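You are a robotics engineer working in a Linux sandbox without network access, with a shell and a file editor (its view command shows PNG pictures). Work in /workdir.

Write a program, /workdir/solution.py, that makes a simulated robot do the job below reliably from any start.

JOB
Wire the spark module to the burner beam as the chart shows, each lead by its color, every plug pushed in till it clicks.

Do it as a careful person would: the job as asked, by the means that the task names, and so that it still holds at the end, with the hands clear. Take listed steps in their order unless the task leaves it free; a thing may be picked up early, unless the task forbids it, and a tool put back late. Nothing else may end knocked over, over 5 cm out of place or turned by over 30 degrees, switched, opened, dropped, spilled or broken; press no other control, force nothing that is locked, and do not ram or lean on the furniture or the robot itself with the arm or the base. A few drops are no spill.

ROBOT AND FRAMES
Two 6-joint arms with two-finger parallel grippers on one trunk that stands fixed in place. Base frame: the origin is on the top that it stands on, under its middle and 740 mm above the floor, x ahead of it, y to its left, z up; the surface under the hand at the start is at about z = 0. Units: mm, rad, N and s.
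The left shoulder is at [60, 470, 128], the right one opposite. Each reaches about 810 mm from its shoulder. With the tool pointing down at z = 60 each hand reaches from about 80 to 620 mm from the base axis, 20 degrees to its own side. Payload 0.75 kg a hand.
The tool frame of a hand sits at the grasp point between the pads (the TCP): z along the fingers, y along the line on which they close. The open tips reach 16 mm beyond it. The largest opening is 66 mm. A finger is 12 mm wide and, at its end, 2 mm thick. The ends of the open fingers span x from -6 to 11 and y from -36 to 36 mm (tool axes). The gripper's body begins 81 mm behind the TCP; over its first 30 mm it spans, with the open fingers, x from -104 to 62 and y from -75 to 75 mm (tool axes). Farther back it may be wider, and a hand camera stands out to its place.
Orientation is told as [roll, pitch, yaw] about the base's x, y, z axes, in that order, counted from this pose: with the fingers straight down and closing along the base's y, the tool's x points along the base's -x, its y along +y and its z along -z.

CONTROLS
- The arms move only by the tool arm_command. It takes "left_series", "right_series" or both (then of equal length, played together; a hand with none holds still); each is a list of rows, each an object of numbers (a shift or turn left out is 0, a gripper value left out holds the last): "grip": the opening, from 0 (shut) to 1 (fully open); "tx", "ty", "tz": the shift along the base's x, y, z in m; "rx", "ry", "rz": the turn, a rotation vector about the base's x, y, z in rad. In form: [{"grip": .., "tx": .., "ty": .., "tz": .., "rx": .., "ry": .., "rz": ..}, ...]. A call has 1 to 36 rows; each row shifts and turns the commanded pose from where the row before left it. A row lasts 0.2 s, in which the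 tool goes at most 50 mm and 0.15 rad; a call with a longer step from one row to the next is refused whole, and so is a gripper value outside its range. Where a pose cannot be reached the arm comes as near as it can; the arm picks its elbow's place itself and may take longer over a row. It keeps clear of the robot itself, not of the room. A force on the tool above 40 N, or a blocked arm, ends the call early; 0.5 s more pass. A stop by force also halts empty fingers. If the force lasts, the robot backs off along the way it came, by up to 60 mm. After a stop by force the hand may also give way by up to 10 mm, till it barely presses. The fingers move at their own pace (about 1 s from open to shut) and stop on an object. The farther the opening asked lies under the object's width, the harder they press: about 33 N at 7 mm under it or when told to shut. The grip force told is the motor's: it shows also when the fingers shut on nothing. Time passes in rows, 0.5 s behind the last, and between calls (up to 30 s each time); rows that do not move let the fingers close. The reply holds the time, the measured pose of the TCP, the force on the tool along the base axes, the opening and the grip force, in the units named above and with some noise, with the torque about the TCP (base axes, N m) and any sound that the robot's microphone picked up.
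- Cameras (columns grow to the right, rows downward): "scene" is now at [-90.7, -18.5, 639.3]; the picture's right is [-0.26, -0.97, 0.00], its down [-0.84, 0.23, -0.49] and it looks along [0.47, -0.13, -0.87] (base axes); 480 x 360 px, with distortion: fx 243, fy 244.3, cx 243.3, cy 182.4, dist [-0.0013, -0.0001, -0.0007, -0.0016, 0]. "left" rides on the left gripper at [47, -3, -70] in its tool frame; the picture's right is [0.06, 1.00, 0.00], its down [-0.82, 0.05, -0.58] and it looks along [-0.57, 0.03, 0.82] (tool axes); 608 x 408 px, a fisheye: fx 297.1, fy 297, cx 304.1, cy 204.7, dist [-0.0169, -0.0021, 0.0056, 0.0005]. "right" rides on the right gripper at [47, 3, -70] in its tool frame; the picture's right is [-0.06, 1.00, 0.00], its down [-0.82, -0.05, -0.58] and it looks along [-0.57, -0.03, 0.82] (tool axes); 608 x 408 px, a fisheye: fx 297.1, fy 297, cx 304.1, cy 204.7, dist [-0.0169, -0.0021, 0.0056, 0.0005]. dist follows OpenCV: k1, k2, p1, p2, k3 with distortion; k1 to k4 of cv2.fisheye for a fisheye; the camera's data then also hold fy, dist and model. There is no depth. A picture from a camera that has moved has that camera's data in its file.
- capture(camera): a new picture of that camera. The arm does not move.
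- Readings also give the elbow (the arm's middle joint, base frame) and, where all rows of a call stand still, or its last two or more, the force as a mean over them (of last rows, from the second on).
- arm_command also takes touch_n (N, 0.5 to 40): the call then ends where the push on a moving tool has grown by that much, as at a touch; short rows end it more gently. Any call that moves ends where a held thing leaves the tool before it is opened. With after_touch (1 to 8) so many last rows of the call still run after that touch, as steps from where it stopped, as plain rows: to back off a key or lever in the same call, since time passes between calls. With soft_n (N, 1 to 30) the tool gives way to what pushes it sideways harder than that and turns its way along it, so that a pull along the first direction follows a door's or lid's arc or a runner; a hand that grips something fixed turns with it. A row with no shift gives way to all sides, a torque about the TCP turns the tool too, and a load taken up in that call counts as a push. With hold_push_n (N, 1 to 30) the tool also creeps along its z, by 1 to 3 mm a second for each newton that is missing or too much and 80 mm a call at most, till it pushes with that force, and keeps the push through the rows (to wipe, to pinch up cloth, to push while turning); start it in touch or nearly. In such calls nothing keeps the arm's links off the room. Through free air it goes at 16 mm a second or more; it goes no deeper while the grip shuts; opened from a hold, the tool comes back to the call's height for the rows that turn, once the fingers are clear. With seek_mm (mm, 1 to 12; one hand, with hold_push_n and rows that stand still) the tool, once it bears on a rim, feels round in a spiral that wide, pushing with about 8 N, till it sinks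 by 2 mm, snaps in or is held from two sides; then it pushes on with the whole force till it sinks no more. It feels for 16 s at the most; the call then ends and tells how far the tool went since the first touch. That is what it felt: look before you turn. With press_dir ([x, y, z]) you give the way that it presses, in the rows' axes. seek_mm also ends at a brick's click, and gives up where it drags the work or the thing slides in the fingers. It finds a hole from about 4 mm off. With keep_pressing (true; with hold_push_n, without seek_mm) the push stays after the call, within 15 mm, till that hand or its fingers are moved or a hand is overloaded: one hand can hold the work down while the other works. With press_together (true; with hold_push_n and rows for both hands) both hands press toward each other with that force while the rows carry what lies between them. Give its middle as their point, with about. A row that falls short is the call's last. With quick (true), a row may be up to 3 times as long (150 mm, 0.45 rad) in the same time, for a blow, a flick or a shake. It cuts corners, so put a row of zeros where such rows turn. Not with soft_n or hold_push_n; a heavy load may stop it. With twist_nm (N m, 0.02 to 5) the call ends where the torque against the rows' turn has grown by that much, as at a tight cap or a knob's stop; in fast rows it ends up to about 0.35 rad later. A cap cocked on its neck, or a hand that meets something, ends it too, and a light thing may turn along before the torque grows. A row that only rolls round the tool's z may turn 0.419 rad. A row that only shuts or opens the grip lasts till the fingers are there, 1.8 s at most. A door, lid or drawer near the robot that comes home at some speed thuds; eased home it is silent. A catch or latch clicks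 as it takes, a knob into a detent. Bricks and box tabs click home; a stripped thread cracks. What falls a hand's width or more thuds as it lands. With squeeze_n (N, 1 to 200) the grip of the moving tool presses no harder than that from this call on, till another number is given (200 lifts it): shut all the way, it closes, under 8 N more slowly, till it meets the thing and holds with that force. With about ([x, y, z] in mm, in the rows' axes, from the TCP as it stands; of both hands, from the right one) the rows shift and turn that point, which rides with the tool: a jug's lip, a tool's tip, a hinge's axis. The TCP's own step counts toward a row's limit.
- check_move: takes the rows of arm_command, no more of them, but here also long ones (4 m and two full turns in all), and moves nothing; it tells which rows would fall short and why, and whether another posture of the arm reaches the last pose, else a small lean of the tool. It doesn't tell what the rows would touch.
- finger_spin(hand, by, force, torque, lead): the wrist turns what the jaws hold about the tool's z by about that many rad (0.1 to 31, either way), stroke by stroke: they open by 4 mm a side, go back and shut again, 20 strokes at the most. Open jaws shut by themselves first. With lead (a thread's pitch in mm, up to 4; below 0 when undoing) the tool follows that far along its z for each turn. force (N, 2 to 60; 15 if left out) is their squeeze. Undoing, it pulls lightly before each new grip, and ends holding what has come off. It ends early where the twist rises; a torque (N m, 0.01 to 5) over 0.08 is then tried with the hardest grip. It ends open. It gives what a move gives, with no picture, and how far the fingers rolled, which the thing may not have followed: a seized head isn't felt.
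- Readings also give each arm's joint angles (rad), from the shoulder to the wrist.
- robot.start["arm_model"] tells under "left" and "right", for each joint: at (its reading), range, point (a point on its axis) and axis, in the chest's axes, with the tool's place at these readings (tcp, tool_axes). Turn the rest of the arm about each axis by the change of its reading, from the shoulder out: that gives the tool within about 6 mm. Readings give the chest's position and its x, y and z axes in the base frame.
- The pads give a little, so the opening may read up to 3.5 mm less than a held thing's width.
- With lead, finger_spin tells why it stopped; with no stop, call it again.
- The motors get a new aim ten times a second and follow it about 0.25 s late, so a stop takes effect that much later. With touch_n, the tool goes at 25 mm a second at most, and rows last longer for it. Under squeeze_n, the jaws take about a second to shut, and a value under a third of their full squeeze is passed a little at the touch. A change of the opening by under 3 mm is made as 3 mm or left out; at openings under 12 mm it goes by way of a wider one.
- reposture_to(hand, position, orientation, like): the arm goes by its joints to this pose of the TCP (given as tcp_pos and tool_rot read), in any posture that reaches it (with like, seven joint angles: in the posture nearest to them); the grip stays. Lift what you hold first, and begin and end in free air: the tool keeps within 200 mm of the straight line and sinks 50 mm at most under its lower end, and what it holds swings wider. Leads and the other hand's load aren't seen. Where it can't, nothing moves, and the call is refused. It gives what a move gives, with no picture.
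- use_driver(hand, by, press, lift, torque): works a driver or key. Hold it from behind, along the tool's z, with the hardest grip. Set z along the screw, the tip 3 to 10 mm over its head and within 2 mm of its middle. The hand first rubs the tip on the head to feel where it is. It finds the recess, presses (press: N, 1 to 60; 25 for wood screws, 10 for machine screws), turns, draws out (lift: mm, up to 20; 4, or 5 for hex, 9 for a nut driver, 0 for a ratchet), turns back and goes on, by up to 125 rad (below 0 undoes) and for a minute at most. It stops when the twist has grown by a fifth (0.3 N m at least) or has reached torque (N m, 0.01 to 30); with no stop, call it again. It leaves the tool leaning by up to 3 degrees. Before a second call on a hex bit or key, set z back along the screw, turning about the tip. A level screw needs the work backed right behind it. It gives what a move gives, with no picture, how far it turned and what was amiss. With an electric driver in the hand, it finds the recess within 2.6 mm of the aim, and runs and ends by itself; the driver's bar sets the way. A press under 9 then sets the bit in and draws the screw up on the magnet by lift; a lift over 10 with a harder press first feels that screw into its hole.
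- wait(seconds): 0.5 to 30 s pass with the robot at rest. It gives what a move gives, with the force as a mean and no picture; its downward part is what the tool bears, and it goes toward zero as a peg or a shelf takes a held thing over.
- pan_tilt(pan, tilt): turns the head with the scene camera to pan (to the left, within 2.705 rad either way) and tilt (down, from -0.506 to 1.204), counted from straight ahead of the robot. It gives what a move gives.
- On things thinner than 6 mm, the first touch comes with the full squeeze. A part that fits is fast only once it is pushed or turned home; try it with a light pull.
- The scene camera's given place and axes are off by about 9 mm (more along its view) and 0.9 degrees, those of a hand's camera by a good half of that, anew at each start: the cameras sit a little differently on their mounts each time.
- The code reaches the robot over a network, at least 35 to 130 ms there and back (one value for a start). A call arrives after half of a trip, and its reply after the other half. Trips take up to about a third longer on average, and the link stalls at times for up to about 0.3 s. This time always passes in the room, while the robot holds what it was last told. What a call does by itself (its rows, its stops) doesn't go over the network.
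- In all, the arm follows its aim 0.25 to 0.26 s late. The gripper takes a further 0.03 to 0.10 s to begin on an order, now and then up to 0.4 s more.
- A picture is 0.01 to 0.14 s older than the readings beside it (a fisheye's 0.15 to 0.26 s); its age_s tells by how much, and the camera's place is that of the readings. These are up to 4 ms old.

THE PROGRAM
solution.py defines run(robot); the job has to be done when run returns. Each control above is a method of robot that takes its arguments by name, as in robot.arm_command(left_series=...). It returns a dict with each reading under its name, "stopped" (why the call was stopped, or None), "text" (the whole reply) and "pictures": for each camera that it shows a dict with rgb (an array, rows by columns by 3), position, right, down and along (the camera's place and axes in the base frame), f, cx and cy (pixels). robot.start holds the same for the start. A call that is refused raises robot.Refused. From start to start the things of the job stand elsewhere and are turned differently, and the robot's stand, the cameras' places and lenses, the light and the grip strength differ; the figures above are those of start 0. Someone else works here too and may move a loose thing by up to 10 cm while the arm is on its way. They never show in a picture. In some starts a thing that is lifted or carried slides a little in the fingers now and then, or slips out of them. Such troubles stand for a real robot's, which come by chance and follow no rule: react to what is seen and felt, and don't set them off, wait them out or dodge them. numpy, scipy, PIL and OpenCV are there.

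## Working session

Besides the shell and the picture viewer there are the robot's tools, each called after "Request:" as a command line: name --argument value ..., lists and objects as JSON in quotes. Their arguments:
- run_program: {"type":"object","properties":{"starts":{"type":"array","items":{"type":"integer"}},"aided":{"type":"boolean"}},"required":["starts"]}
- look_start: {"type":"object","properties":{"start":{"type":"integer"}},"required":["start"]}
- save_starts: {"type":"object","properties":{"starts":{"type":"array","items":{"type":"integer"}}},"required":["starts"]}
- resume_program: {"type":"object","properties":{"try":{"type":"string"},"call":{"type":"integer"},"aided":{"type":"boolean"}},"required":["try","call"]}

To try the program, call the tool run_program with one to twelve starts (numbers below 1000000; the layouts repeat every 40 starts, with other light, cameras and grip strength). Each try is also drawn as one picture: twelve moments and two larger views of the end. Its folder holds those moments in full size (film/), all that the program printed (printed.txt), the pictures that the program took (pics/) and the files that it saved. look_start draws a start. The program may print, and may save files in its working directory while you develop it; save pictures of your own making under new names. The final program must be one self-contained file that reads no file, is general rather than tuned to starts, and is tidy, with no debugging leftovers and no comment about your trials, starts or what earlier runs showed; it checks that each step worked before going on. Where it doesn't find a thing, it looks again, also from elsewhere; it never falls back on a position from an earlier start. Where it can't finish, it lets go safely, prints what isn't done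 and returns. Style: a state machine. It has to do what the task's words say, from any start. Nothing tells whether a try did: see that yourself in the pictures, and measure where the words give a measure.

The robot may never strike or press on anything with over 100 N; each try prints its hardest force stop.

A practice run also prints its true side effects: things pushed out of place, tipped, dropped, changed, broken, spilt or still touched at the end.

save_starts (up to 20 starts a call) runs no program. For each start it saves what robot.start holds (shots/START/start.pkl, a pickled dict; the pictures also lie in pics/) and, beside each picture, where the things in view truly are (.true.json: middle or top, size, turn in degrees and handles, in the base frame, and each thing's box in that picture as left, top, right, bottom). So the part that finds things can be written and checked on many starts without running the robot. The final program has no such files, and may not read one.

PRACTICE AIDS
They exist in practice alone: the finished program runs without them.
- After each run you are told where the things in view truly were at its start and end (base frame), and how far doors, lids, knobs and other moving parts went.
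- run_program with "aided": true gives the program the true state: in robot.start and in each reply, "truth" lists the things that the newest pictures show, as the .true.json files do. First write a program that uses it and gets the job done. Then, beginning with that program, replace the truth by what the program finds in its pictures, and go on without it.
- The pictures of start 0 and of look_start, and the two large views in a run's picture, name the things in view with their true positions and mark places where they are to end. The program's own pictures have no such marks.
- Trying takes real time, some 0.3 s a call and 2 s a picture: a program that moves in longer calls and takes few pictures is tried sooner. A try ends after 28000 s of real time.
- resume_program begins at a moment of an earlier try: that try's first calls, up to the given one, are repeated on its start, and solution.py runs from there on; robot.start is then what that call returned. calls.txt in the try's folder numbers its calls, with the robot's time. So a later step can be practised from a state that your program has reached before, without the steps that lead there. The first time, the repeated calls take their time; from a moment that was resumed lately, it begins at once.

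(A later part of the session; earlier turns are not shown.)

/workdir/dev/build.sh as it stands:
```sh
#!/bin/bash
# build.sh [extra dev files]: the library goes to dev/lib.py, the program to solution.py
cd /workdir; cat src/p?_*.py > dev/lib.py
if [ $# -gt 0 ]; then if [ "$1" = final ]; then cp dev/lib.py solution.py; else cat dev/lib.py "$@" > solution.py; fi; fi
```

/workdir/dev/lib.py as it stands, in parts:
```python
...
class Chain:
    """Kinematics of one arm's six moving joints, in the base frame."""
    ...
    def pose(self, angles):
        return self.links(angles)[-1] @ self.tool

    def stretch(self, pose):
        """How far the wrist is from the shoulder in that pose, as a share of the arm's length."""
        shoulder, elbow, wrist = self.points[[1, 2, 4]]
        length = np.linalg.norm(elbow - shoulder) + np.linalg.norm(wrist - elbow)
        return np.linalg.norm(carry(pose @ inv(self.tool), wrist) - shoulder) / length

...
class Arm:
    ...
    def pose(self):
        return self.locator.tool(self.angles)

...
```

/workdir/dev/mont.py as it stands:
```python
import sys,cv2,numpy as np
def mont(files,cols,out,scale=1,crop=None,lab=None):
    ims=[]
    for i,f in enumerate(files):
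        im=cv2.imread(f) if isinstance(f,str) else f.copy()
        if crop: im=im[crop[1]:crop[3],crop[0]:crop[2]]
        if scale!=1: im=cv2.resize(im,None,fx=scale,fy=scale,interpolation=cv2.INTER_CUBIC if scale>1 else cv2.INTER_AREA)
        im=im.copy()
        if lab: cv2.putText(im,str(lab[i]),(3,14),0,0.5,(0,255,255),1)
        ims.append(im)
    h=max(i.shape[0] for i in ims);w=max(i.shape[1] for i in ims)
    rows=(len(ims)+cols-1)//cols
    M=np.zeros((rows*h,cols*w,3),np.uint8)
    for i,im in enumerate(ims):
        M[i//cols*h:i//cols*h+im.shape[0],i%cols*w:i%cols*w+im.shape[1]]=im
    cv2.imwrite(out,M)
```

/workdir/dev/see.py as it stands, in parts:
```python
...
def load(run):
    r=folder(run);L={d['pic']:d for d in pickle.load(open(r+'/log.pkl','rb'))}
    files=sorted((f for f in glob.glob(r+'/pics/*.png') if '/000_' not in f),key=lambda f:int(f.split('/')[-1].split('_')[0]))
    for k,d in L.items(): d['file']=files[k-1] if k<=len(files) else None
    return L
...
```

```bash
cd /workdir; cat src/p2_marks.py | sed -n 1,289p; ls runs | tr '\n' ' '; ls runs/016_start20
```

```text
# ---------------------------------------------------------------- sockets and their labels

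Socket = namedtuple('Socket', 'part label place')
Mark = namedtuple('Mark', 'socket place drawing size sign')
Drawing = namedtuple('Drawing', 'text outer inner', defaults=('', 0.0, 0.0))


@lru_cache(None)
def lettering(text):
    """The text as a picture, ink 1 on 0, 100 pixels high."""
    parts = []
    for character in text:
        width, strokes = GLYPHS[character]
        canvas = np.zeros((100, width + 1), np.uint8)
        lines = [np.array([point.split(',') for point in stroke.split()], np.int32)
                 for stroke in strokes.split('|')]
        cv2.polylines(canvas, lines, False, 1, 18)
        parts += [canvas, np.zeros((100, 13), np.uint8)]
    return np.hstack(parts[:-1]).astype(np.float32)


def render(drawing, half_size, step, blur):
    """A text of height outer, or a ring from radius inner to outer, as a camera would show it."""
    across, down = (np.arange(-3 * round(half / step), 3 * round(half / step) + 1) * step / 3
                    for half in half_size)
    grid = np.stack(np.meshgrid(across, down), -1)
    if drawing.text:
        ink = np.pad(lettering(drawing.text), 1)
        image = sample(ink, grid * 100 / drawing.outer + (np.array(ink.shape[::-1]) - 1) / 2)
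    else:
        radius = np.linalg.norm(grid, axis=-1)
        image = ((radius >= drawing.inner) & (radius <= drawing.outer)).astype(np.float32)
    return ndimage.gaussian_filter(image, 3 * np.asarray(blur)[::-1] / step)[::3, ::3]


def correlate(image, known, template):
    """Normalised correlation over the known pixels; nil where too little of the template is known."""
    def slide(big, small):
        return cv2.matchTemplate(big.astype(np.float32), small.astype(np.float32), cv2.TM_CCORR)

    image, ones = (image - image.mean()) * known, np.ones_like(template)
    count = np.maximum(slide(known, ones), 1)
    image_sum, template_sum = slide(image, ones), slide(known, template)
    image_power = slide(image ** 2, ones) - image_sum ** 2 / count
    template_power = slide(known, template ** 2) - template_sum ** 2 / count
    score = slide(image, template) - image_sum * template_sum / count
    score /= np.sqrt(np.maximum(image_power, 9 * count) * np.maximum(template_power, 1e-3))
    return score * (template_power > 0.5 * template.var() * template.size)


def match(view, mark, reach):
    """The score and the pixel place of a mark, looked for within reach mm of where it should be."""
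    grain = view.grain(mark.place)
    slant = np.abs(unit(mark.place - view.eye))
    if slant[0] < 0.4 or not view.sees(view.project(mark.place + reach * STAR)).any():
        return 0.0, None
    step = 0.7 * grain
    blur = 0.8 * grain / np.sqrt(1 - slant[1:] ** 2)
    template = render(mark.drawing, mark.size, step, blur)
    margin = int(reach / step) + 2
    pixels = view.upright(mark.place, *((np.array(template.shape[::-1]) // 2 + margin) * step), step)
    scores = correlate(mark.sign * sample(view.grey, pixels), view.sees(pixels), template)
    row, column = np.unravel_index(scores.argmax(), scores.shape)
    if not (0 < row < 2 * margin and 0 < column < 2 * margin):
        return 0.0, None
    around = scores[row - 1:row + 2, column - 1:column + 2]
    if around.min() <= 0:
        return 0.0, None
    shift = (column - margin + peak_offset(*around[1])) * LEFT + (row - margin + peak_offset(*around[:, 1])) * UP
    return around[1, 1], view.project(mark.place - step * shift)


def socket_marks(socket):
    place = np.array(socket.place)
    on_module = socket.part == 'module'
    height = (15.7 if on_module else 22.4) * (0.555 if len(socket.label) > 1 else 1)
    width = lettering(socket.label).shape[1] * height / 100
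    text = Drawing(socket.label, height), (width / 2 + 2.5, height / 2 + 2.5)
    hole = Drawing(outer=HOLE_RADIUS), (4.5, 4.5), -1
    if on_module:
        return [Mark(socket, place + [0, 0.15, 21.0], *text, -1), Mark(socket, place, *hole)]
    return [Mark(socket, place + [0, 0.3, 27.5 if len(socket.label) > 1 else 28.2], *text, 1),
            Mark(socket, place + [0, 0, 0.5], Drawing(outer=RING_RADIUS, inner=HOLE_RADIUS), (14.5, 14.5), 1),
            Mark(socket, place + [0, 0, 0.5], *hole)]


STAR = np.array([0 * UP, LEFT, -LEFT, UP, -UP])
SOCKETS = ([Socket('module', label, (0.0, y, SOCKET_HEIGHT)) for label, y in MODULE_SOCKETS.items()]
           + [Socket('beam', label, (MODULE_DEPTH, y, SOCKET_HEIGHT)) for label, y in BEAM_SOCKETS.items()])
MARKS = [mark for socket in SOCKETS for mark in socket_marks(socket)]
HOLES = {socket: socket_marks(socket)[-1] for socket in SOCKETS}


def find_button(view):
    """Where the scene camera sees the module's orange button, or None."""
    red, green, blue = np.moveaxis(view.rgb, 2, 0)
    orange = (red > 1.55 * green) & (red < 3.2 * green) & (green > 1.5 * blue) & (red > 110)
    count, _, stats, middles = cv2.connectedComponentsWithStats(orange.astype(np.uint8))
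    best = (0.0, None)
    for area, middle in zip(stats[1:, cv2.CC_STAT_AREA], middles[1:]):
        place = view.on_level(middle, BUTTON[2])
        area = area * view.grain(place) ** 2
        if 120 < area < 900 and area > best[0] and 250 < place[0] < 750 and abs(place[1]) < 350:
            best = (area, place)
    return best[1]


# ---------------------------------------------------------------- where hand and camera truly are

def finger_edges(width):
    """Points on the fingers' outline and the outline's direction there, in the tool frame."""
    corners = np.array([[14.5, 12.2, -15], [7.3, 1.6, 16.3], [7.3, 0, 16.3], [-2.7, 0, 16.4], [-10.6, 0, -30]])
    shares = np.linspace(0.1, 0.93, 10), [0.5], np.linspace(0.15, 0.85, 8), np.linspace(0.05, 0.8, 10)
    points, directions = [], []
    for sign in (-1, 1):
        own = (corners + LEFT * width / 2) * [1, sign, 1]
        for start, end, parts in zip(own, own[1:], shares):
            points += [start + part * (end - start) for part in parts]
            directions += [-sign * unit(end - start)] * len(parts)
    return np.array(points), np.array(directions)


def outward(view, points, directions, pose=None):
    """Pixel places of outline points, and the normals to the left of the outline's direction."""
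    pixels = view.project(points, pose)
    along = unit(view.project(points + 0.1 * directions, pose) - pixels)
    return pixels, along[:, ::-1] * [1, -1]


def fit_mount(side, views, widths):
    """The camera's pose on the hand, from the fingers' edges, and the share of edges that fit."""
    sign = SIDES[side]
    axes = np.array([[0.06 * sign, -0.8167, -0.574], [0.9982, 0.049 * sign, 0.0343 * sign], [0, -0.575, 0.818]])
    nominal = frame([47, -3 * sign, -70], Rotation.from_matrix(axes).as_matrix())

    def mount(state):
        return frame(nominal[:3, 3] + state[:3], turn(state[3:]) @ nominal[:3, :3])

    outlines = [finger_edges(width) for width in widths]
    darkness = [-cv2.GaussianBlur(view.grey, (0, 0), 0.7) for view in views]
    shifts = np.mgrid[-18:18.1:1.5, -10:10.1:1, -21:21.1:3].reshape(3, -1).T
    votes = 0
    for view, outline, dark in zip(views, outlines, darkness):
        normals = outward(view, *outline, nominal)[1]
        pixels = view.project(outline[0] - shifts[:, None], nominal)
        votes += np.clip(sample(dark, pixels - 2.5 * normals) - sample(dark, pixels + 2.5 * normals), -10, 40).sum(1)
    state = np.r_[shifts[votes.argmax()], 0, 0, 0]
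    points = np.vstack([outline[0] for outline in outlines])
    for reach in (4, 3, 2, 2):
        found = []
        for view, outline, dark in zip(views, outlines, darkness):
            pixels, normals = outward(view, *outline, mount(state))
            found.append((*find_edges(dark, pixels, normals, reach), normals))
        edges, falls, normals = map(np.concatenate, zip(*found))
        weights = np.clip((falls - 10) / 25, 0, 1) / 0.4

        def errors(state):
            return ((views[0].project(points, mount(state)) - edges) * normals).sum(1) * weights

        state = estimate(np.zeros(6), np.diag([5, 4, 6, 0.01, 0.01, 0.01]) ** 2, errors, state)[0]
    return mount(state), np.mean((np.abs(errors(state)) < 2.5) & (weights > 1))


def cover_up(view, outline):
    """Mark what lies within a closed outline of points as hidden in the view."""
    outline = np.asarray(outline, float)
    dense = np.concatenate(np.linspace(outline, np.roll(outline, -1, 0), 8, axis=1))
    cv2.fillPoly(view.open, [np.round(view.project(dense)).astype(np.int32)], 0)


def hide_fingers(view, gap):
    tool = view.pose @ inv(view.mount)
    shape = np.array([[-25, -1, -78], [-11, -0.8, -30], [-3.5, -0.8, 17], [8.3, -0.8, 17], [8.3, 2, 17],
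                      [15.8, 12, -15], [18, 24, -36], [24, 40, -42], [26, 110, -50], [-25, 110, -78]])
    rows, columns = np.indices(view.open.shape)
    view.open[np.hypot(columns - view.centre[0], rows - view.centre[1]) > 0.495 * view.open.shape[1]] = 0
    for sign in (-1, 1):
        cover_up(view, carry(tool, (shape + LEFT * gap / 2) * [1, sign, 1]))


def in_finger(points, opening, margin):
    """Which points, given in the tool frame, lie within margin of a finger."""
    x, out, up = points[..., 0], np.abs(points[..., 1]) - opening / 2, 16.3 - points[..., 2]
    return ((up > -margin) & (x > -2.7 - 0.17 * up - margin) & (x < 7.3 + 0.23 * up + margin)
            & (out > -0.3 * margin) & (out < 1.6 + 0.34 * up + margin))


class Locator:
    """Turns an arm's joint readings into the tool's true pose in the work frame.

    Its state holds the joints' offsets, the work frame's place and turn, a lasting
    error of the tool's pose, and a local one that fades as the arm moves on.
    """

    LOCAL = np.array([1.0, 1.0, 1.2, 0.004, 0.004, 0.004])

    def __init__(self, chain, work_place):
        self.chain = chain
        self.state = np.r_[np.zeros(6), work_place[:2], np.zeros(14)]
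        self.cover = np.diag(np.r_[0.025, 0.012, 0.015, 0.06, 0.03, 0.04, 15, 15, 2, 0.08,
                                   2.5, 2.5, 2.5, 0.01, 0.018, 0.01, self.LOCAL]) ** 2
        self.mount = None

    def parts(self, state=None):
        state = self.state if state is None else state
        error = state[10:16] + state[16:]
        return state[:6], frame(state[6:9], turn(UP * state[9])), frame(error[:3], turn(error[3:]))

    def tool(self, angles, state=None):
        offsets, work, local = self.parts(state)
        return inv(work) @ self.chain.pose(angles + offsets) @ local

    def solve(self, goal, angles):
        offsets, work, local = self.parts()
        angles, miss = self.chain.solve(work @ goal @ inv(local), angles + offsets)
        return angles - offsets, miss

    def travel(self, length):
        keep = np.r_[np.ones(16), np.full(6, np.exp(-(length + 2) / 200))]
        self.state = self.state * keep
        self.cover = self.cover * np.outer(keep, keep) + np.diag((1 - keep ** 2) * np.r_[np.zeros(16), self.LOCAL] ** 2)

    def doubt(self, angles, state, cover, points):
        """How far, in mm, points may lie from where the camera expects them."""
        def seen(state):
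            return carry(inv(self.tool(angles, state) @ self.mount), points)

        middle = seen(state)
        return np.sqrt(sum(((seen(state + 1e-2 * column) - middle) ** 2).sum(1)
                           for column in np.linalg.cholesky(cover).T)) * 1e2

    def adjust(self, view, angles, found, guess):
        places = np.array([MARKS[index].place for index in found])
        pixels = np.array(list(found.values()))
        noise = np.hypot(0.3, 0.12 / view.grain(places))[:, None]

        def errors(state):
            return ((view.project(places, self.tool(angles, state) @ self.mount) - pixels) / noise).ravel()

        state, cover = estimate(self.state, self.cover, errors, guess)
        view.pose = self.tool(angles, state) @ self.mount
        fits = np.abs(errors(state)).reshape(-1, 2).max(1) < 4
        return state, cover, [index for index, fit in zip(found, fits) if fit]

    def grow(self, view, angles, wanted, found):
        """From the marks found so far, find more of the wanted ones, the surest first."""
        state, cover, waiting = self.state, self.cover, [index for index in wanted if index not in found]
        doubts = None
        while waiting:
            if doubts is None:
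                if found:
                    state, cover, _ = self.adjust(view, angles, found, state)
                doubts = self.doubt(angles, state, cover, [mark.place for mark in MARKS])
            index = min(waiting, key=lambda index: doubts[index] + 5 * (not MARKS[index].drawing.text))
            waiting.remove(index)
            score, pixel = match(view, MARKS[index], min(2 + 3 * doubts[index], 16))
            if score > 0.75:
                found[index], doubts = pixel, None
        return found

    def register(self, view, angles, filled):
        """Correct the state and the view's pose by the sockets in view; returns those that were used."""
        expected = view.pose
        wanted = [index for index, mark in enumerate(MARKS)
                  if (mark.drawing.text or mark.socket not in filled) and view.grain(mark.place) < 1.4]
        doubts = self.doubt(angles, self.state, self.cover, [mark.place for mark in MARKS])
        lost = doubts.min() > 8
        seeds = [{}]
        if lost:
            matches = [(*match(view, MARKS[index], 45), index) for index in wanted if MARKS[index].drawing.text]
            seeds = [{index: pixel} for score, pixel, index in sorted(matches, key=lambda hit: -hit[0])[:4]
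                     if score > 0.6]
        found = {}
        for seed in seeds:
            view.pose = expected
            found = max(found, self.grow(view, angles, wanted, seed), key=len)
        if found:
            state = self.adjust(view, angles, found, self.state)[0]
            matches = {index: match(view, MARKS[index], 2.5) for index in wanted}
            found = {index: pixel for index, (score, pixel) in matches.items() if score > 0.8}
        if found:
            state, cover, used = self.adjust(view, angles, found, state)
            if len(used) >= max(5 if lost else 1, 0.6 * len(found)):
                self.state, self.cover = state, cover
                return {index: found[index] for index in used}
        view.pose = expected
        return {}
002_start1 004_start0 005_start0 006_start0 007_start0 008_start0 009_start0 010_start0 011_start0 012_start0 013_start0 013_start1 013_start2 014_start1 014_start2 014_start3 014_start4 015_start14 015_start6 016_start10 016_start13 016_start17 016_start20 016_start21 016_start23 016_start24 016_start27 016_start5 016_start7 016_start8 016_start9 calls.txt
film
film.png
log.pkl
moves.pkl
pics
printed.txt
snaps.pkl
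solution.py
trace.txt
```

```bash
cd /workdir; for r in 20 9 17 23 27; do echo == $r; grep -n -B6 -A2 "cannot reach" runs/016_start$r/trace.txt | head -40 | cut -c1-200; done; cat dev/see.py dev/top.py
```

```text
== 20
633-   errand right 0.7 False [-117.3  216.3    4.2] y77.1 r-0.0 -> ('module', 'GND') [-12.8 -68.   32. ] y0.0 r0.0 roll 0.00
634-REACH green #360 sim 653 real 1418
635-   #361 l mv [-179.8  441.   229.3] err [1.5 1.5 3.5] rot [-0.4 -0.3  0. ] F [ 8.1 -3.   3.3] w 66.0  st 0.00
636-   #362 r mv [-118.2  212.3   70.5] err [ 0.4 -1.3  2.1] rot [ 0.3 -0.3 -0. ] F [-11.6 -20.1  -1.5] w 44.6  st 0.70
637-   #363 pic114 r marks 1 jump [ 0.1 -0.2 -0.5] cpu 0.4
638-     found green ['1.12 [-117.9  218.1    7.5] y77.9 r-7.7'] T[370.0, 169.0, 8.0] y79 r-6 T[508.0, -170.0, 32.0] y0 r0
639:  TROUBLE the right arm cannot reach there
640-RECOVER green #363 sim 660 real 1426
641-   #364 grip 44.6 -> 44.6 sq 0.0
--
650-   errand right 0.7 False [-117.2  217.8    5. ] y76.9 r0.0 -> ('module', 'GND') [-12.8 -68.   32. ] y0.0 r0.0 roll 0.00
651-REACH green #368 sim 669 real 1435
652-   #369 l mv [-179.8  441.   229.4] err [0.8 2.  3. ] rot [ 0.  -0.4  0. ] F [ 8.6 -3.8  4. ] w 66.0  st 0.00
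653-   #370 r mv [-118.2  213.8   71.4] err [-1.4  2.   0.5] rot [-0.   0.1 -0. ] F [-12.6 -19.9  -1.5] w 44.6  st 0.82
654-   #371 pic116 r marks 1 jump [-0.2  0.3 -0.4] cpu 0.4
655-     found green ['1.05 [-118.3  217.9    7.5] y77.8 r-7.4'] T[370.0, 169.0, 8.0] y79 r-6 T[508.0, -170.0, 32.0] y0 r0
656:  TROUBLE the right arm cannot reach there
657-RECOVER green #371 sim 676 real 1443
658-   #372 grip 44.6 -> 44.6 sq 0.0
--
667-   errand right 0.7 False [-117.5  218.     6. ] y77.6 r-0.0 -> ('module', 'GND') [-12.8 -68.   32. ] y0.0 r0.0 roll 0.00
668-REACH green #376 sim 685 real 1453
669-   #377 l mv [-179.8  441.   229.5] err [-0.1 -2.8  2.4] rot [-0.3 -0.2 -0. ] F [ 8.9 -3.7  3.3] w 66.0  st 0.00
670-   #378 r mv [-118.4  214.    72.4] err [ 1.2 -1.4 -0.9] rot [ 0.2  0.1 -0. ] F [-12.2 -20.5  -1.1] w 44.6  st 0.77
671-   #379 pic118 r marks 1 jump [ 0.  -0.  -0.4] cpu 0.4
672-     found green ['1.10 [-118.1  217.7    7.5] y78.0 r-7.3'] T[370.0, 169.0, 8.0] y79 r-6 T[508.0, -170.0, 32.0] y0 r0
673:  TROUBLE the right arm cannot reach there
674-RECOVER green #379 sim 693 real 1460
675-   #380 grip 44.6 -> 44.6 sq 0.0
--
684-   errand right 0.7 False [-117.6  217.9    5.7] y77.0 r0.0 -> ('module', 'GND') [-12.8 -68.   32. ] y0.0 r0.0 roll 0.00
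685-REACH green #384 sim 702 real 1470
686-   #385 l mv [-179.8  441.   229.5] err [-0.5 -0.9  1.2] rot [-0.2 -0.6 -0.1] F [ 9.5 -3.7  4. ] w 66.0  st 0.00
687-   #386 r mv [-118.5  213.9   72.1] err [-1.2  0.6  2. ] rot [0.2 0.1 0.1] F [-12.1 -20.2  -1. ] w 44.6  st 0.79
688-   #387 pic120 r marks 1 jump [ 0.6 -1.1 -0.8] cpu 0.4
689-     found green ['1.07 [-117.6  217.5    7.1] y77.9 r-7.3'] T[370.0, 169.0, 8.0] y79 r-6 T[508.0, -170.0, 32.0] y0 r0
690:  TROUBLE the right arm cannot reach there
691-RECOVER green #387 sim 709 real 1480
692-   #388 grip 44.6 -> 44.6 sq 0.1
--
== 9
909-   #524 r mv [-113.9  211.8   17.2] err [ 0.7  0.6 -0.1] rot [0.2 0.1 0. ] F [ -5.6 -11.1   5.8] w 26.9  st 1.07
910-   #525 pic170 r marks 0 jump [0. 0. 0.] cpu 0.1
911-     refit green [-113.1  215.2    5.7] y75.1 r-1.8 d [-0.   0.1  0. ] T[375.0, 166.0, 7.0] y76 r-1 T[509.0, -170.0, 32.0] y0 r0
912-GRASP green #525 sim 880 real 1844
913-   #526 grip 0 -> 11.7 sq 25.5
914-ALIGN green #526 sim 882 real 1845
915:  TROUBLE the right arm cannot reach there
916-RECOVER green #526 sim 882 real 1845
917-   #527 r mv [-107.8  210.5   16.8] err [-0.   0.2  0.2] rot [-0.1  0.  -0.1] F [ -9.7 -17.7   3.6] w 11.7  st 1.10
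--
963-   #556 r mv [-147.6  164.8   18.9] err [0.1 0.8 0.8] rot [ 0.   0.  -0.3] F [1.2 0.9 3.3] w 26.7  st 0.88
964-   #557 pic177 r marks 0 jump [0. 0. 0.] cpu 0.1
965-     refit green [-148.2  164.9    6.4] y88.8 r-5.2 d [-0.   0.6 -0.4] T[340.0, 116.0, 7.0] y90 r-4 T[509.0, -170.0, 32.0] y0 r0
966-GRASP green #557 sim 943 real 1905
967-   #558 grip 0 -> 11.7 sq 24.7
968-ALIGN green #558 sim 945 real 1907
969:  TROUBLE the right arm cannot reach there
970-RECOVER green #558 sim 945 real 1907
971-   #559 r mv [-148.2  166.1   17.8] err [0.  0.4 0. ] rot [0.1 0.1 0. ] F [-4.8 -7.5  4.6] w 11.7  st 0.87
--
992-   #572 r mv [-144.8  164.2   19.6] err [ 0.  -1.4 -1.9] rot [-0.3  0.4  0.1] F [11.8 21.1  0.6] w 26.7  st 0.88
993-   #573 pic181 r marks 0 jump [0. 0. 0.] cpu 0.1
994-     refit green [-145.1  164.7    6.6] y89.1 r-4.9 d [ 0.4  0.3 -0.8] T[342.0, 117.0, 7.0] y90 r-4 T[509.0, -170.0, 32.0] y0 r0
995-GRASP green #573 sim 971 real 1937
996-   #574 grip 0 -> 11.7 sq 24.5
997-ALIGN green #574 sim 973 real 1940
998:  TROUBLE the right arm cannot reach there
999-RECOVER green #574 sim 973 real 1940
1000-   #575 r mv [-142.2  162.3   17.5] err [-0.2  0.2  0.5] rot [ 0.1 -0.   0.1] F [2.  3.9 1.1] w 11.7  st 0.87
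--
1021-   #588 r mv [-140.2  164.4   19.1] err [-0.4 -0.4 -1.4] rot [ 0.  -0.1  0.1] F [11.9 19.5  0.6] w 26.7  st 0.98
1022-   #589 pic185 r marks 0 jump [0. 0. 0.] cpu 0.1
1023-     refit green [-140.   165.4    6. ] y88.5 r-5.1 d [ 1.  -0.1 -0.9] T[347.0, 117.0, 7.0] y89 r-4 T[509.0, -170.0, 32.0] y0 r0
1024-GRASP green #589 sim 999 real 1967
1025-   #590 grip 0 -> 11.7 sq 24.9
1026-ALIGN green #590 sim 1000 real 1970
1027:  TROUBLE the right arm cannot reach there
1028-RECOVER green #590 sim 1000 real 1970
1029-   #591 r mv [-140.6  164.2   18.2] err [ 0.1 -0.1  0.1] rot [ 0.  -0.   0.1] F [4.2 7.6 0.1] w 11.7  st 0.99
1030:  TROUBLE the right arm cannot reach there
== 17
553-   errand right 0.5 False [-100.6  219.2    5.2] y77.7 r-0.0 -> ('module', 'GND') [-12.8 -68.   32. ] y0.0 r0.0 roll 0.00
554-REACH green #308 sim 546 real 1202
555-   #309 l mv [-132.1  481.1  230. ] err [ 1.3 -0.7  1.4] rot [-0.3 -0.2  0.1] F [ 8.5 -3.5  3.7] w 65.9  st 0.00
556-   #310 r mv [-100.9  217.8   72.2] err [ 2.7 -0.8 -2.5] rot [-0.2 -0.1  0.2] F [-10.4 -19.9  -2.1] w 44.0  st 0.50
557-   #311 pic100 r marks 0 jump [0. 0. 0.] cpu 0.1
558-     found green ['1.10 [-101.5  223.2    7.7] y73.5 r-9.4'] T[338.0, 124.0, 8.0] y76 r-8 T[459.0, -220.0, 32.0] y0 r1
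559:  TROUBLE the right arm cannot reach there
560-RECOVER green #311 sim 552 real 1210
561-   #312 grip 44.0 -> 44.0 sq 0.1
--
570-   errand right 0.5 False [-100.1  222.8    6.1] y72.5 r-0.0 -> ('module', 'GND') [-12.8 -68.   32. ] y0.0 r0.0 roll 0.00
571-REACH green #316 sim 561 real 1221
572-   #317 l mv [-132.1  480.9  230.1] err [-1.7 -2.4  1.8] rot [-0.4 -0.4 -0. ] F [ 7.8 -2.9  4.4] w 65.9  st 0.00
573-   #318 r mv [-100.6  221.4   73.2] err [-1.7  0.6 -3.5] rot [-0.1  0.4 -0.1] F [ -9.4 -19.8  -1.9] w 44.0  st 0.53
574-   #319 pic102 r marks 0 jump [0. 0. 0.] cpu 0.1
575-     found green ['1.12 [-101.3  223.3    8.5] y73.4 r-9.5'] T[338.0, 124.0, 8.0] y76 r-8 T[459.0, -220.0, 32.0] y0 r1
576:  TROUBLE the right arm cannot reach there
577-RECOVER green #319 sim 568 real 1230
578-   #320 grip 44.0 -> 44.0 sq 0.0
--
587-   errand right 0.5 False [-100.3  222.7    6.4] y72.8 r0.0 -> ('module', 'GND') [-12.8 -68.   32. ] y0.0 r0.0 roll 0.00
588-REACH green #324 sim 577 real 1241
589-   #325 l mv [-132.   480.8  230.1] err [ 2.5 -0.4  0.7] rot [-0.4 -0.1 -0.3] F [ 8.2 -3.4  3.1] w 65.9  st 0.00
590-   #326 r mv [-100.7  221.3   73.4] err [ 0.7  1.6 -1.8] rot [ 0.1  0.2 -0. ] F [ -9.3 -20.5  -1.7] w 44.0  st 0.55
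591-   #327 pic104 r marks 0 jump [0. 0. 0.] cpu 0.1
592-     found green ['1.07 [-101.5  223.6    8.8] y73.1 r-10.1'] T[338.0, 124.0, 8.0] y76 r-8 T[459.0, -220.0, 32.0] y0 r1
593:  TROUBLE the right arm cannot reach there
594-RECOVER green #327 sim 584 real 1248
595-   #328 grip 44.0 -> 44.0 sq 0.0
--
604-   errand right 0.5 False [-100.5  222.6    6.6] y72.1 r-0.0 -> ('module', 'GND') [-12.8 -68.   32. ] y0.0 r0.0 roll 0.00
605-REACH green #332 sim 593 real 1256
606-   #333 l mv [-131.9  480.8  230.2] err [-0.  -0.2  1.7] rot [-0.1 -0.  -0. ] F [ 8.5 -3.2  3.6] w 65.9  st 0.00
607-   #334 r mv [-100.9  221.2   73.6] err [-1.1 -4.  -3.9] rot [-0.1  0.  -0.2] F [ -8.3 -19.7  -1.8] w 44.0  st 0.43
608-   #335 pic106 r marks 1 jump [ 0.3 -1.2  0.8] cpu 0.4
609-     found green ['1.10 [-101.3  221.9    9. ] y73.0 r-10.3'] T[338.0, 124.0, 8.0] y76 r-8 T[459.0, -220.0, 32.0] y0 r1
610:  TROUBLE the right arm cannot reach there
611-RECOVER green #335 sim 601 real 1264
612-   #336 grip 44.0 -> 44.0 sq 0.0
== 23
349-   #202 r mv [-67.2 127.8  21.1] err [-1.9  0.2 -2.9] rot [ 0.1  0.3 -0. ] F [15.5 23.1  1.1] w 26.9  st 0.87
350-   #203 pic67 r marks 2 jump [ 0.  -0.   0.1] cpu 0.4
351-     refit blue [-68.2 127.7   8.3] y59.3 r-6.1 d [-0.1  0.8 -0.7] T[421.0, 80.0, 7.0] y55 r-3 T[509.0, -235.0, 32.0] y0 r0
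352-GRASP blue #203 sim 381 real 897
353-   #204 grip 0 -> 12.2 sq 33.0
354-ALIGN blue #204 sim 387 real 915
355:  TROUBLE the right arm cannot reach there
356-RECOVER blue #204 sim 387 real 915
357-   #205 r mv [-66.6 127.   20.4] err [-0.4 -0.4  0.4] rot [-0.1  0.2  0. ] F [-5.1 -8.4 -3.9] w 12.0  st 0.87
358:  TROUBLE the right arm cannot reach there
359-RECOVER blue #205 sim 388 real 919
360-   #206 r mv [-67.  126.6  20.8] err [-0.   0.1  0.3] rot [ 0.1 -0.   0. ] F [ 8.3 11.7 -1.5] w 11.8  st 0.86
361:  TROUBLE the right arm cannot reach there
362-RECOVER blue #206 sim 390 real 922
363-   #207 r mv [-67.  126.7  21.1] err [-0.1  0.1  0.2] rot [ 0. -0. -0.] F [ 8.9 11.3 -1.5] w 11.8  st 0.87
364:  TROUBLE the right arm cannot reach there
365-RECOVER blue #207 sim 391 real 925
366-   #208 r mv [-67.1 126.8  21.3] err [-0.   0.1  0.3] rot [ 0. -0. -0.] F [ 5.8  7.3 -2.2] w 11.8  st 0.87
367:  TROUBLE the right arm cannot reach there
368-RECOVER blue #208 sim 392 real 927
369-   #209 r mv [-67.1 126.9  21.6] err [-0.1 -0.2  0.2] rot [ 0.1 -0.1  0. ] F [ 5.5  6.9 -0.6] w 11.8  st 0.85
--
684-   errand right 0.6 False [-76.1 176.4   6.1] y83.3 r0.0 -> ('module', 'GND') [-12.8 -68.   32. ] y0.0 r0.0 roll 0.00
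685-REACH green #389 sim 726 real 1537
686-   #390 l mv [-181.4  440.2  230.1] err [-0.1  1.   2.3] rot [ 0.1 -0.5 -0. ] F [ 8.9 -4.5  2.9] w 65.3  st 0.00
687-   #391 r mv [-76.5 173.7  72.9] err [ 0.2  0.5 -0.7] rot [-0.1 -0.1 -0. ] F [-12.6 -16.1  -1.8] w 43.9  st 1.24
688-   #392 pic118 r marks 1 jump [0.  0.1 0.2] cpu 0.5
689-     found green ['1.05 [-76.6 175.6   8.4] y84.9 r-3.3'] T[412.0, 128.0, 7.0] y85 r0 T[509.0, -170.0, 32.0] y0 r0
690:  TROUBLE the right arm cannot reach there
691-RECOVER green #392 sim 734 real 1547
692-   #393 grip 43.9 -> 43.9 sq 0.1
--
710-   #403 r mv [-77.  173.   19.6] err [-0.3 -1.  -0.8] rot [-0.3  0.1 -0.2] F [15.7 20.4  0. ] w 20.9  st 0.99
711-   #404 pic122 r marks 0 jump [0. 0. 0.] cpu 0.1
712-     refit green [-76.8 176.7   6.9] y84.8 r0.6 d [ 1.2  0.2 -0.8] T[412.0, 128.0, 7.0] y85 r0 T[509.0, -170.0, 32.0] y0 r0
713-GRASP green #404 sim 755 real 1570
714-   #405 grip 0 -> 11.5 sq 33.2
715-ALIGN green #405 sim 757 real 1572
716:  TROUBLE the right arm cannot reach there
717-RECOVER green #405 sim 757 real 1572
== 27
680-   errand right 0.7 False [-93.9 215.5   1.9] y81.7 r0.0 -> ('module', 'GND') [-12.8 -68.   32. ] y0.0 r0.0 roll 0.00
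681-REACH green #388 sim 709 real 1505
682-   #389 l mv [-186.   439.7  229.3] err [-0.4 -1.   2.1] rot [-0.1 -0.7 -0.3] F [ 8.1 -3.3  3.2] w 66.0  st 0.00
683-   #390 r mv [-94.5 211.4  68.2] err [ 1.5 -1.1 -2.2] rot [-0.5  0.4 -0.3] F [ 5.4  8.  -2.3] w 44.6  st 1.19
684-   #391 pic127 r marks 0 jump [0. 0. 0.] cpu 0.1
685-     found green ['1.15 [-95.4 217.7   9.1] y81.2 r-2.5'] T[393.0, 168.0, 7.0] y81 r0 T[509.0, -170.0, 32.0] y0 r1
686:  TROUBLE the right arm cannot reach there
687-RECOVER green #391 sim 717 real 1513
688-   #392 grip 44.6 -> 44.6 sq 0.0
--
697-   errand right 0.7 False [-93.8 217.    2.6] y78.0 r0.0 -> ('module', 'GND') [-12.8 -68.   32. ] y0.0 r0.0 roll 0.00
698-REACH green #396 sim 726 real 1522
699-   #397 l mv [-186.   439.7  229.3] err [0.7 0.  1.2] rot [ 0.  -0.4  0.1] F [ 8.6 -3.1  2.1] w 66.0  st 0.00
700-   #398 r mv [-94.6 213.   69. ] err [-1.3  1.3  7.7] rot [ 0.8 -0.1 -0.2] F [10.2 16.4  1.1] w 44.6  st 1.02
701-   #399 pic129 r marks 1 jump [ 0.6 -1.1 -0.3] cpu 0.4
702-     found green ['1.05 [-95.1 216.4   8.2] y81.0 r-2.8'] T[393.0, 168.0, 7.0] y81 r0 T[509.0, -170.0, 32.0] y0 r1
703:  TROUBLE the right arm cannot reach there
704-RECOVER green #399 sim 734 real 1531
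705-   #400 grip 44.6 -> 44.6 sq 0.0
"""see.py RUN pics(comma or a-b) [cols] [scale] [crop]: the pictures of a run with the fits drawn in"""
from lib import *
import sys,pickle,glob
from mont import mont
np.set_printoptions(precision=1,suppress=True,linewidth=200)
def folder(run):
    a=str(run).split('_');return sorted(glob.glob(f'/workdir/runs/{int(a[0]):03d}_'+(f'start{a[1]}' if len(a)>1 else '*')))[0]
def load(run):
    r=folder(run);L={d['pic']:d for d in pickle.load(open(r+'/log.pkl','rb'))}
    files=sorted((f for f in glob.glob(r+'/pics/*.png') if '/000_' not in f),key=lambda f:int(f.split('/')[-1].split('_')[0]))
    for k,d in L.items(): d['file']=files[k-1] if k<=len(files) else None
    return L
def view(d):
    v=View(dict(d['raw'],rgb=cv2.imread(d['file'])[...,::-1]));v.pose,v.mount,v.opening,v.marks=d['pose'],d['mount'],d['opening'],d['marks']
    hide_fingers(v,v.opening+3.2*(d['held'] is not None));v.seated=[home(Socket(*s)) for s in d['seated']];return v
def draw(d,sc=1,fits=None,v=None):
    v=v or view(d);im=cv2.resize(v.rgb[...,::-1].astype(np.uint8),None,fx=sc,fy=sc,interpolation=cv2.INTER_CUBIC)
    def P(p): return tuple(np.round((np.asarray(p)+.5)*sc-.5).astype(int))
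    for p in v.marks.values(): cv2.circle(im,P(p),2,(0,255,0),-1)
    for c,e,r,a in (d['fits'] if fits is None else fits):
        T=r if r is not None else e;px,_,sh=plug_contour(v,T)
        for p,s in zip(px,sh): cv2.circle(im,P(p),1,((255,255,0) if r is not None else (255,0,255)) if s else (90,90,90),-1)
    return im
if __name__=='__main__':
    L=load(sys.argv[1]);ks=[]
    for p in sys.argv[2].split(','): ks+=list(range(int(p.split('-')[0]),int(p.split('-')[-1])+1))
    ks=[k for k in ks if k in L]
    cols=int(sys.argv[3]) if len(sys.argv)>3 else 3;sc=float(sys.argv[4]) if len(sys.argv)>4 else 0.85
    crop=[int(int(x)*sc) for x in sys.argv[5].split(',')] if len(sys.argv)>5 else None
    mont([draw(L[k],sc) for k in ks],cols,'/workdir/v/a.png',crop=crop,lab=[f"{k} {L[k]['state']}" for k in ks])
from lib import *
import pickle,json
from mont import mont
ims=[]
for n in range(28):
    st=pickle.load(open(f'../shots/{n}/start.pkl','rb'));v=View(st['pictures']['scene']);b=find_button(v)
    xs=np.arange(60,-460,-2.4);ys=np.arange(440,-440,-2.4)
    P=np.stack(np.broadcast_arrays(xs[:,None]+b[0]-14,ys[None]+b[1],3.0),-1)
    px=v.project(P).astype(np.float32);im=cv2.remap(v.rgb[...,::-1].astype(np.uint8),px[...,0],px[...,1],cv2.INTER_CUBIC)
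    def Q(x,y): return (int((440-y)/2.4),int((60-x)/2.4))
    C=dict(red=(0,0,255),yellow=(0,255,255),blue=(255,80,0),white=(255,255,255),green=(0,200,0))
    for t in [t for c in ('scene','left','right') for t in json.load(open(f'../shots/{n}/pics/000_{c}.true.json'))['things']]:
        if t['name'].endswith('lead'): cv2.polylines(im,[np.int32([Q(p[0]-b[0]+14,p[1]-b[1]) for p in t['corners']])],True,C[t['name'].split()[0]],1)
        if t['name'].endswith('plug'):
            cv2.circle(im,Q(t['centre'][0]-b[0]+14,t['centre'][1]-b[1]),4,C[t['name'].split()[0]],1)
    for x in(-100,-200,-300): cv2.line(im,Q(x,440),Q(x,420),(0,0,0));cv2.line(im,Q(x,-440),Q(x,-420),(0,0,0))
    ims.append(im)
mont(ims,4,'../v/a.png',lab=list(range(28)))
```

```bash
cd /workdir/dev; ./build.sh; cat > r1.py <<'E'
from lib import *
import pickle,sys
np.set_printoptions(precision=2,suppress=True,linewidth=200)
for run,ns in ((20,[362,370]),(9,[524,556,588]),(17,[310]),(23,[202,391,403]),(27,[390])):
    M,st=pickle.load(open(f'../runs/016_start{run}/moves.pkl','rb'))
    ch=Chain(st,'right')
    if run==20: print(ch.limits.T, ch.points, ch.axes)
    for m in M:
        if m['n'] in ns: print(run,m['n'],'start',m['start'],'end',m['end'],'stretch %.3f'%ch.stretch(ch.pose(m['end'])))
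E
python r1.py
```

```text
[[-3.05 -1.82  0.03 -3.05 -1.83 -3.05]
 [ 3.05  1.22  3.11  3.05  2.2   3.05]] [[  59.9 -470.    80.1]
 [  59.9 -470.   128.1]
 [ 112.5 -407.9  423. ]
 [ 241.3 -255.6  437.1]
 [ 305.8 -179.5  444.2]
 [ 304.8 -180.2  339.5]] [[ 0.    0.    1.  ]
 [-0.76  0.65  0.  ]
 [-0.76  0.65  0.  ]
 [ 0.64  0.76  0.07]
 [-0.76  0.65  0.  ]
 [-0.01 -0.01 -1.  ]]
20 362 start [ 0.3  -0.32  1.9   0.05  1.57  0.34] end [ 1.04  0.97  0.67  0.29  0.85 -0.36] stretch 0.972
20 370 start [ 0.29 -0.32  1.91  0.06  1.57  0.33] end [ 1.05  1.01  0.6   0.28  0.89 -0.33] stretch 0.980
9 524 start [ 1.07  1.13  0.51  0.19  0.88 -0.33] end [ 1.07  1.14  0.51  0.18  0.9  -0.32] stretch 0.987
9 556 start [ 1.07  1.06  0.53  0.15  1.26 -0.5 ] end [ 1.08  1.07  0.57  0.16  1.21 -0.5 ] stretch 0.983
9 588 start [ 1.07  1.14  0.36  0.14  1.35 -0.48] end [ 1.07  1.1   0.51  0.16  1.24 -0.51] stretch 0.988
17 310 start [ 0.32 -0.32  1.89 -0.06  1.61  0.27] end [ 1.1   0.89  0.77  0.09  1.05 -0.36] stretch 0.958
23 202 start [ 0.96  1.06  0.49  0.07  1.26 -0.09] end [ 0.96  1.05  0.57  0.08  1.19 -0.09] stretch 0.982
23 391 start [ 0.29 -0.32  1.9   0.04  1.59  0.3 ] end [ 0.94  1.1   0.37  0.33  1.17 -0.55] stretch 0.996
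23 403 start [ 0.94  1.14  0.39  0.35  1.14 -0.6 ] end [ 0.94  1.12  0.51  0.36  1.05 -0.63] stretch 0.988
27 390 start [ 0.31 -0.32  1.89  0.02  1.53  0.32] end [ 1.01  1.12  0.4   0.32  0.98 -0.46] stretch 0.995
```

```bash
cd /workdir/dev; python top.py; echo
```

```text
(no output)
```

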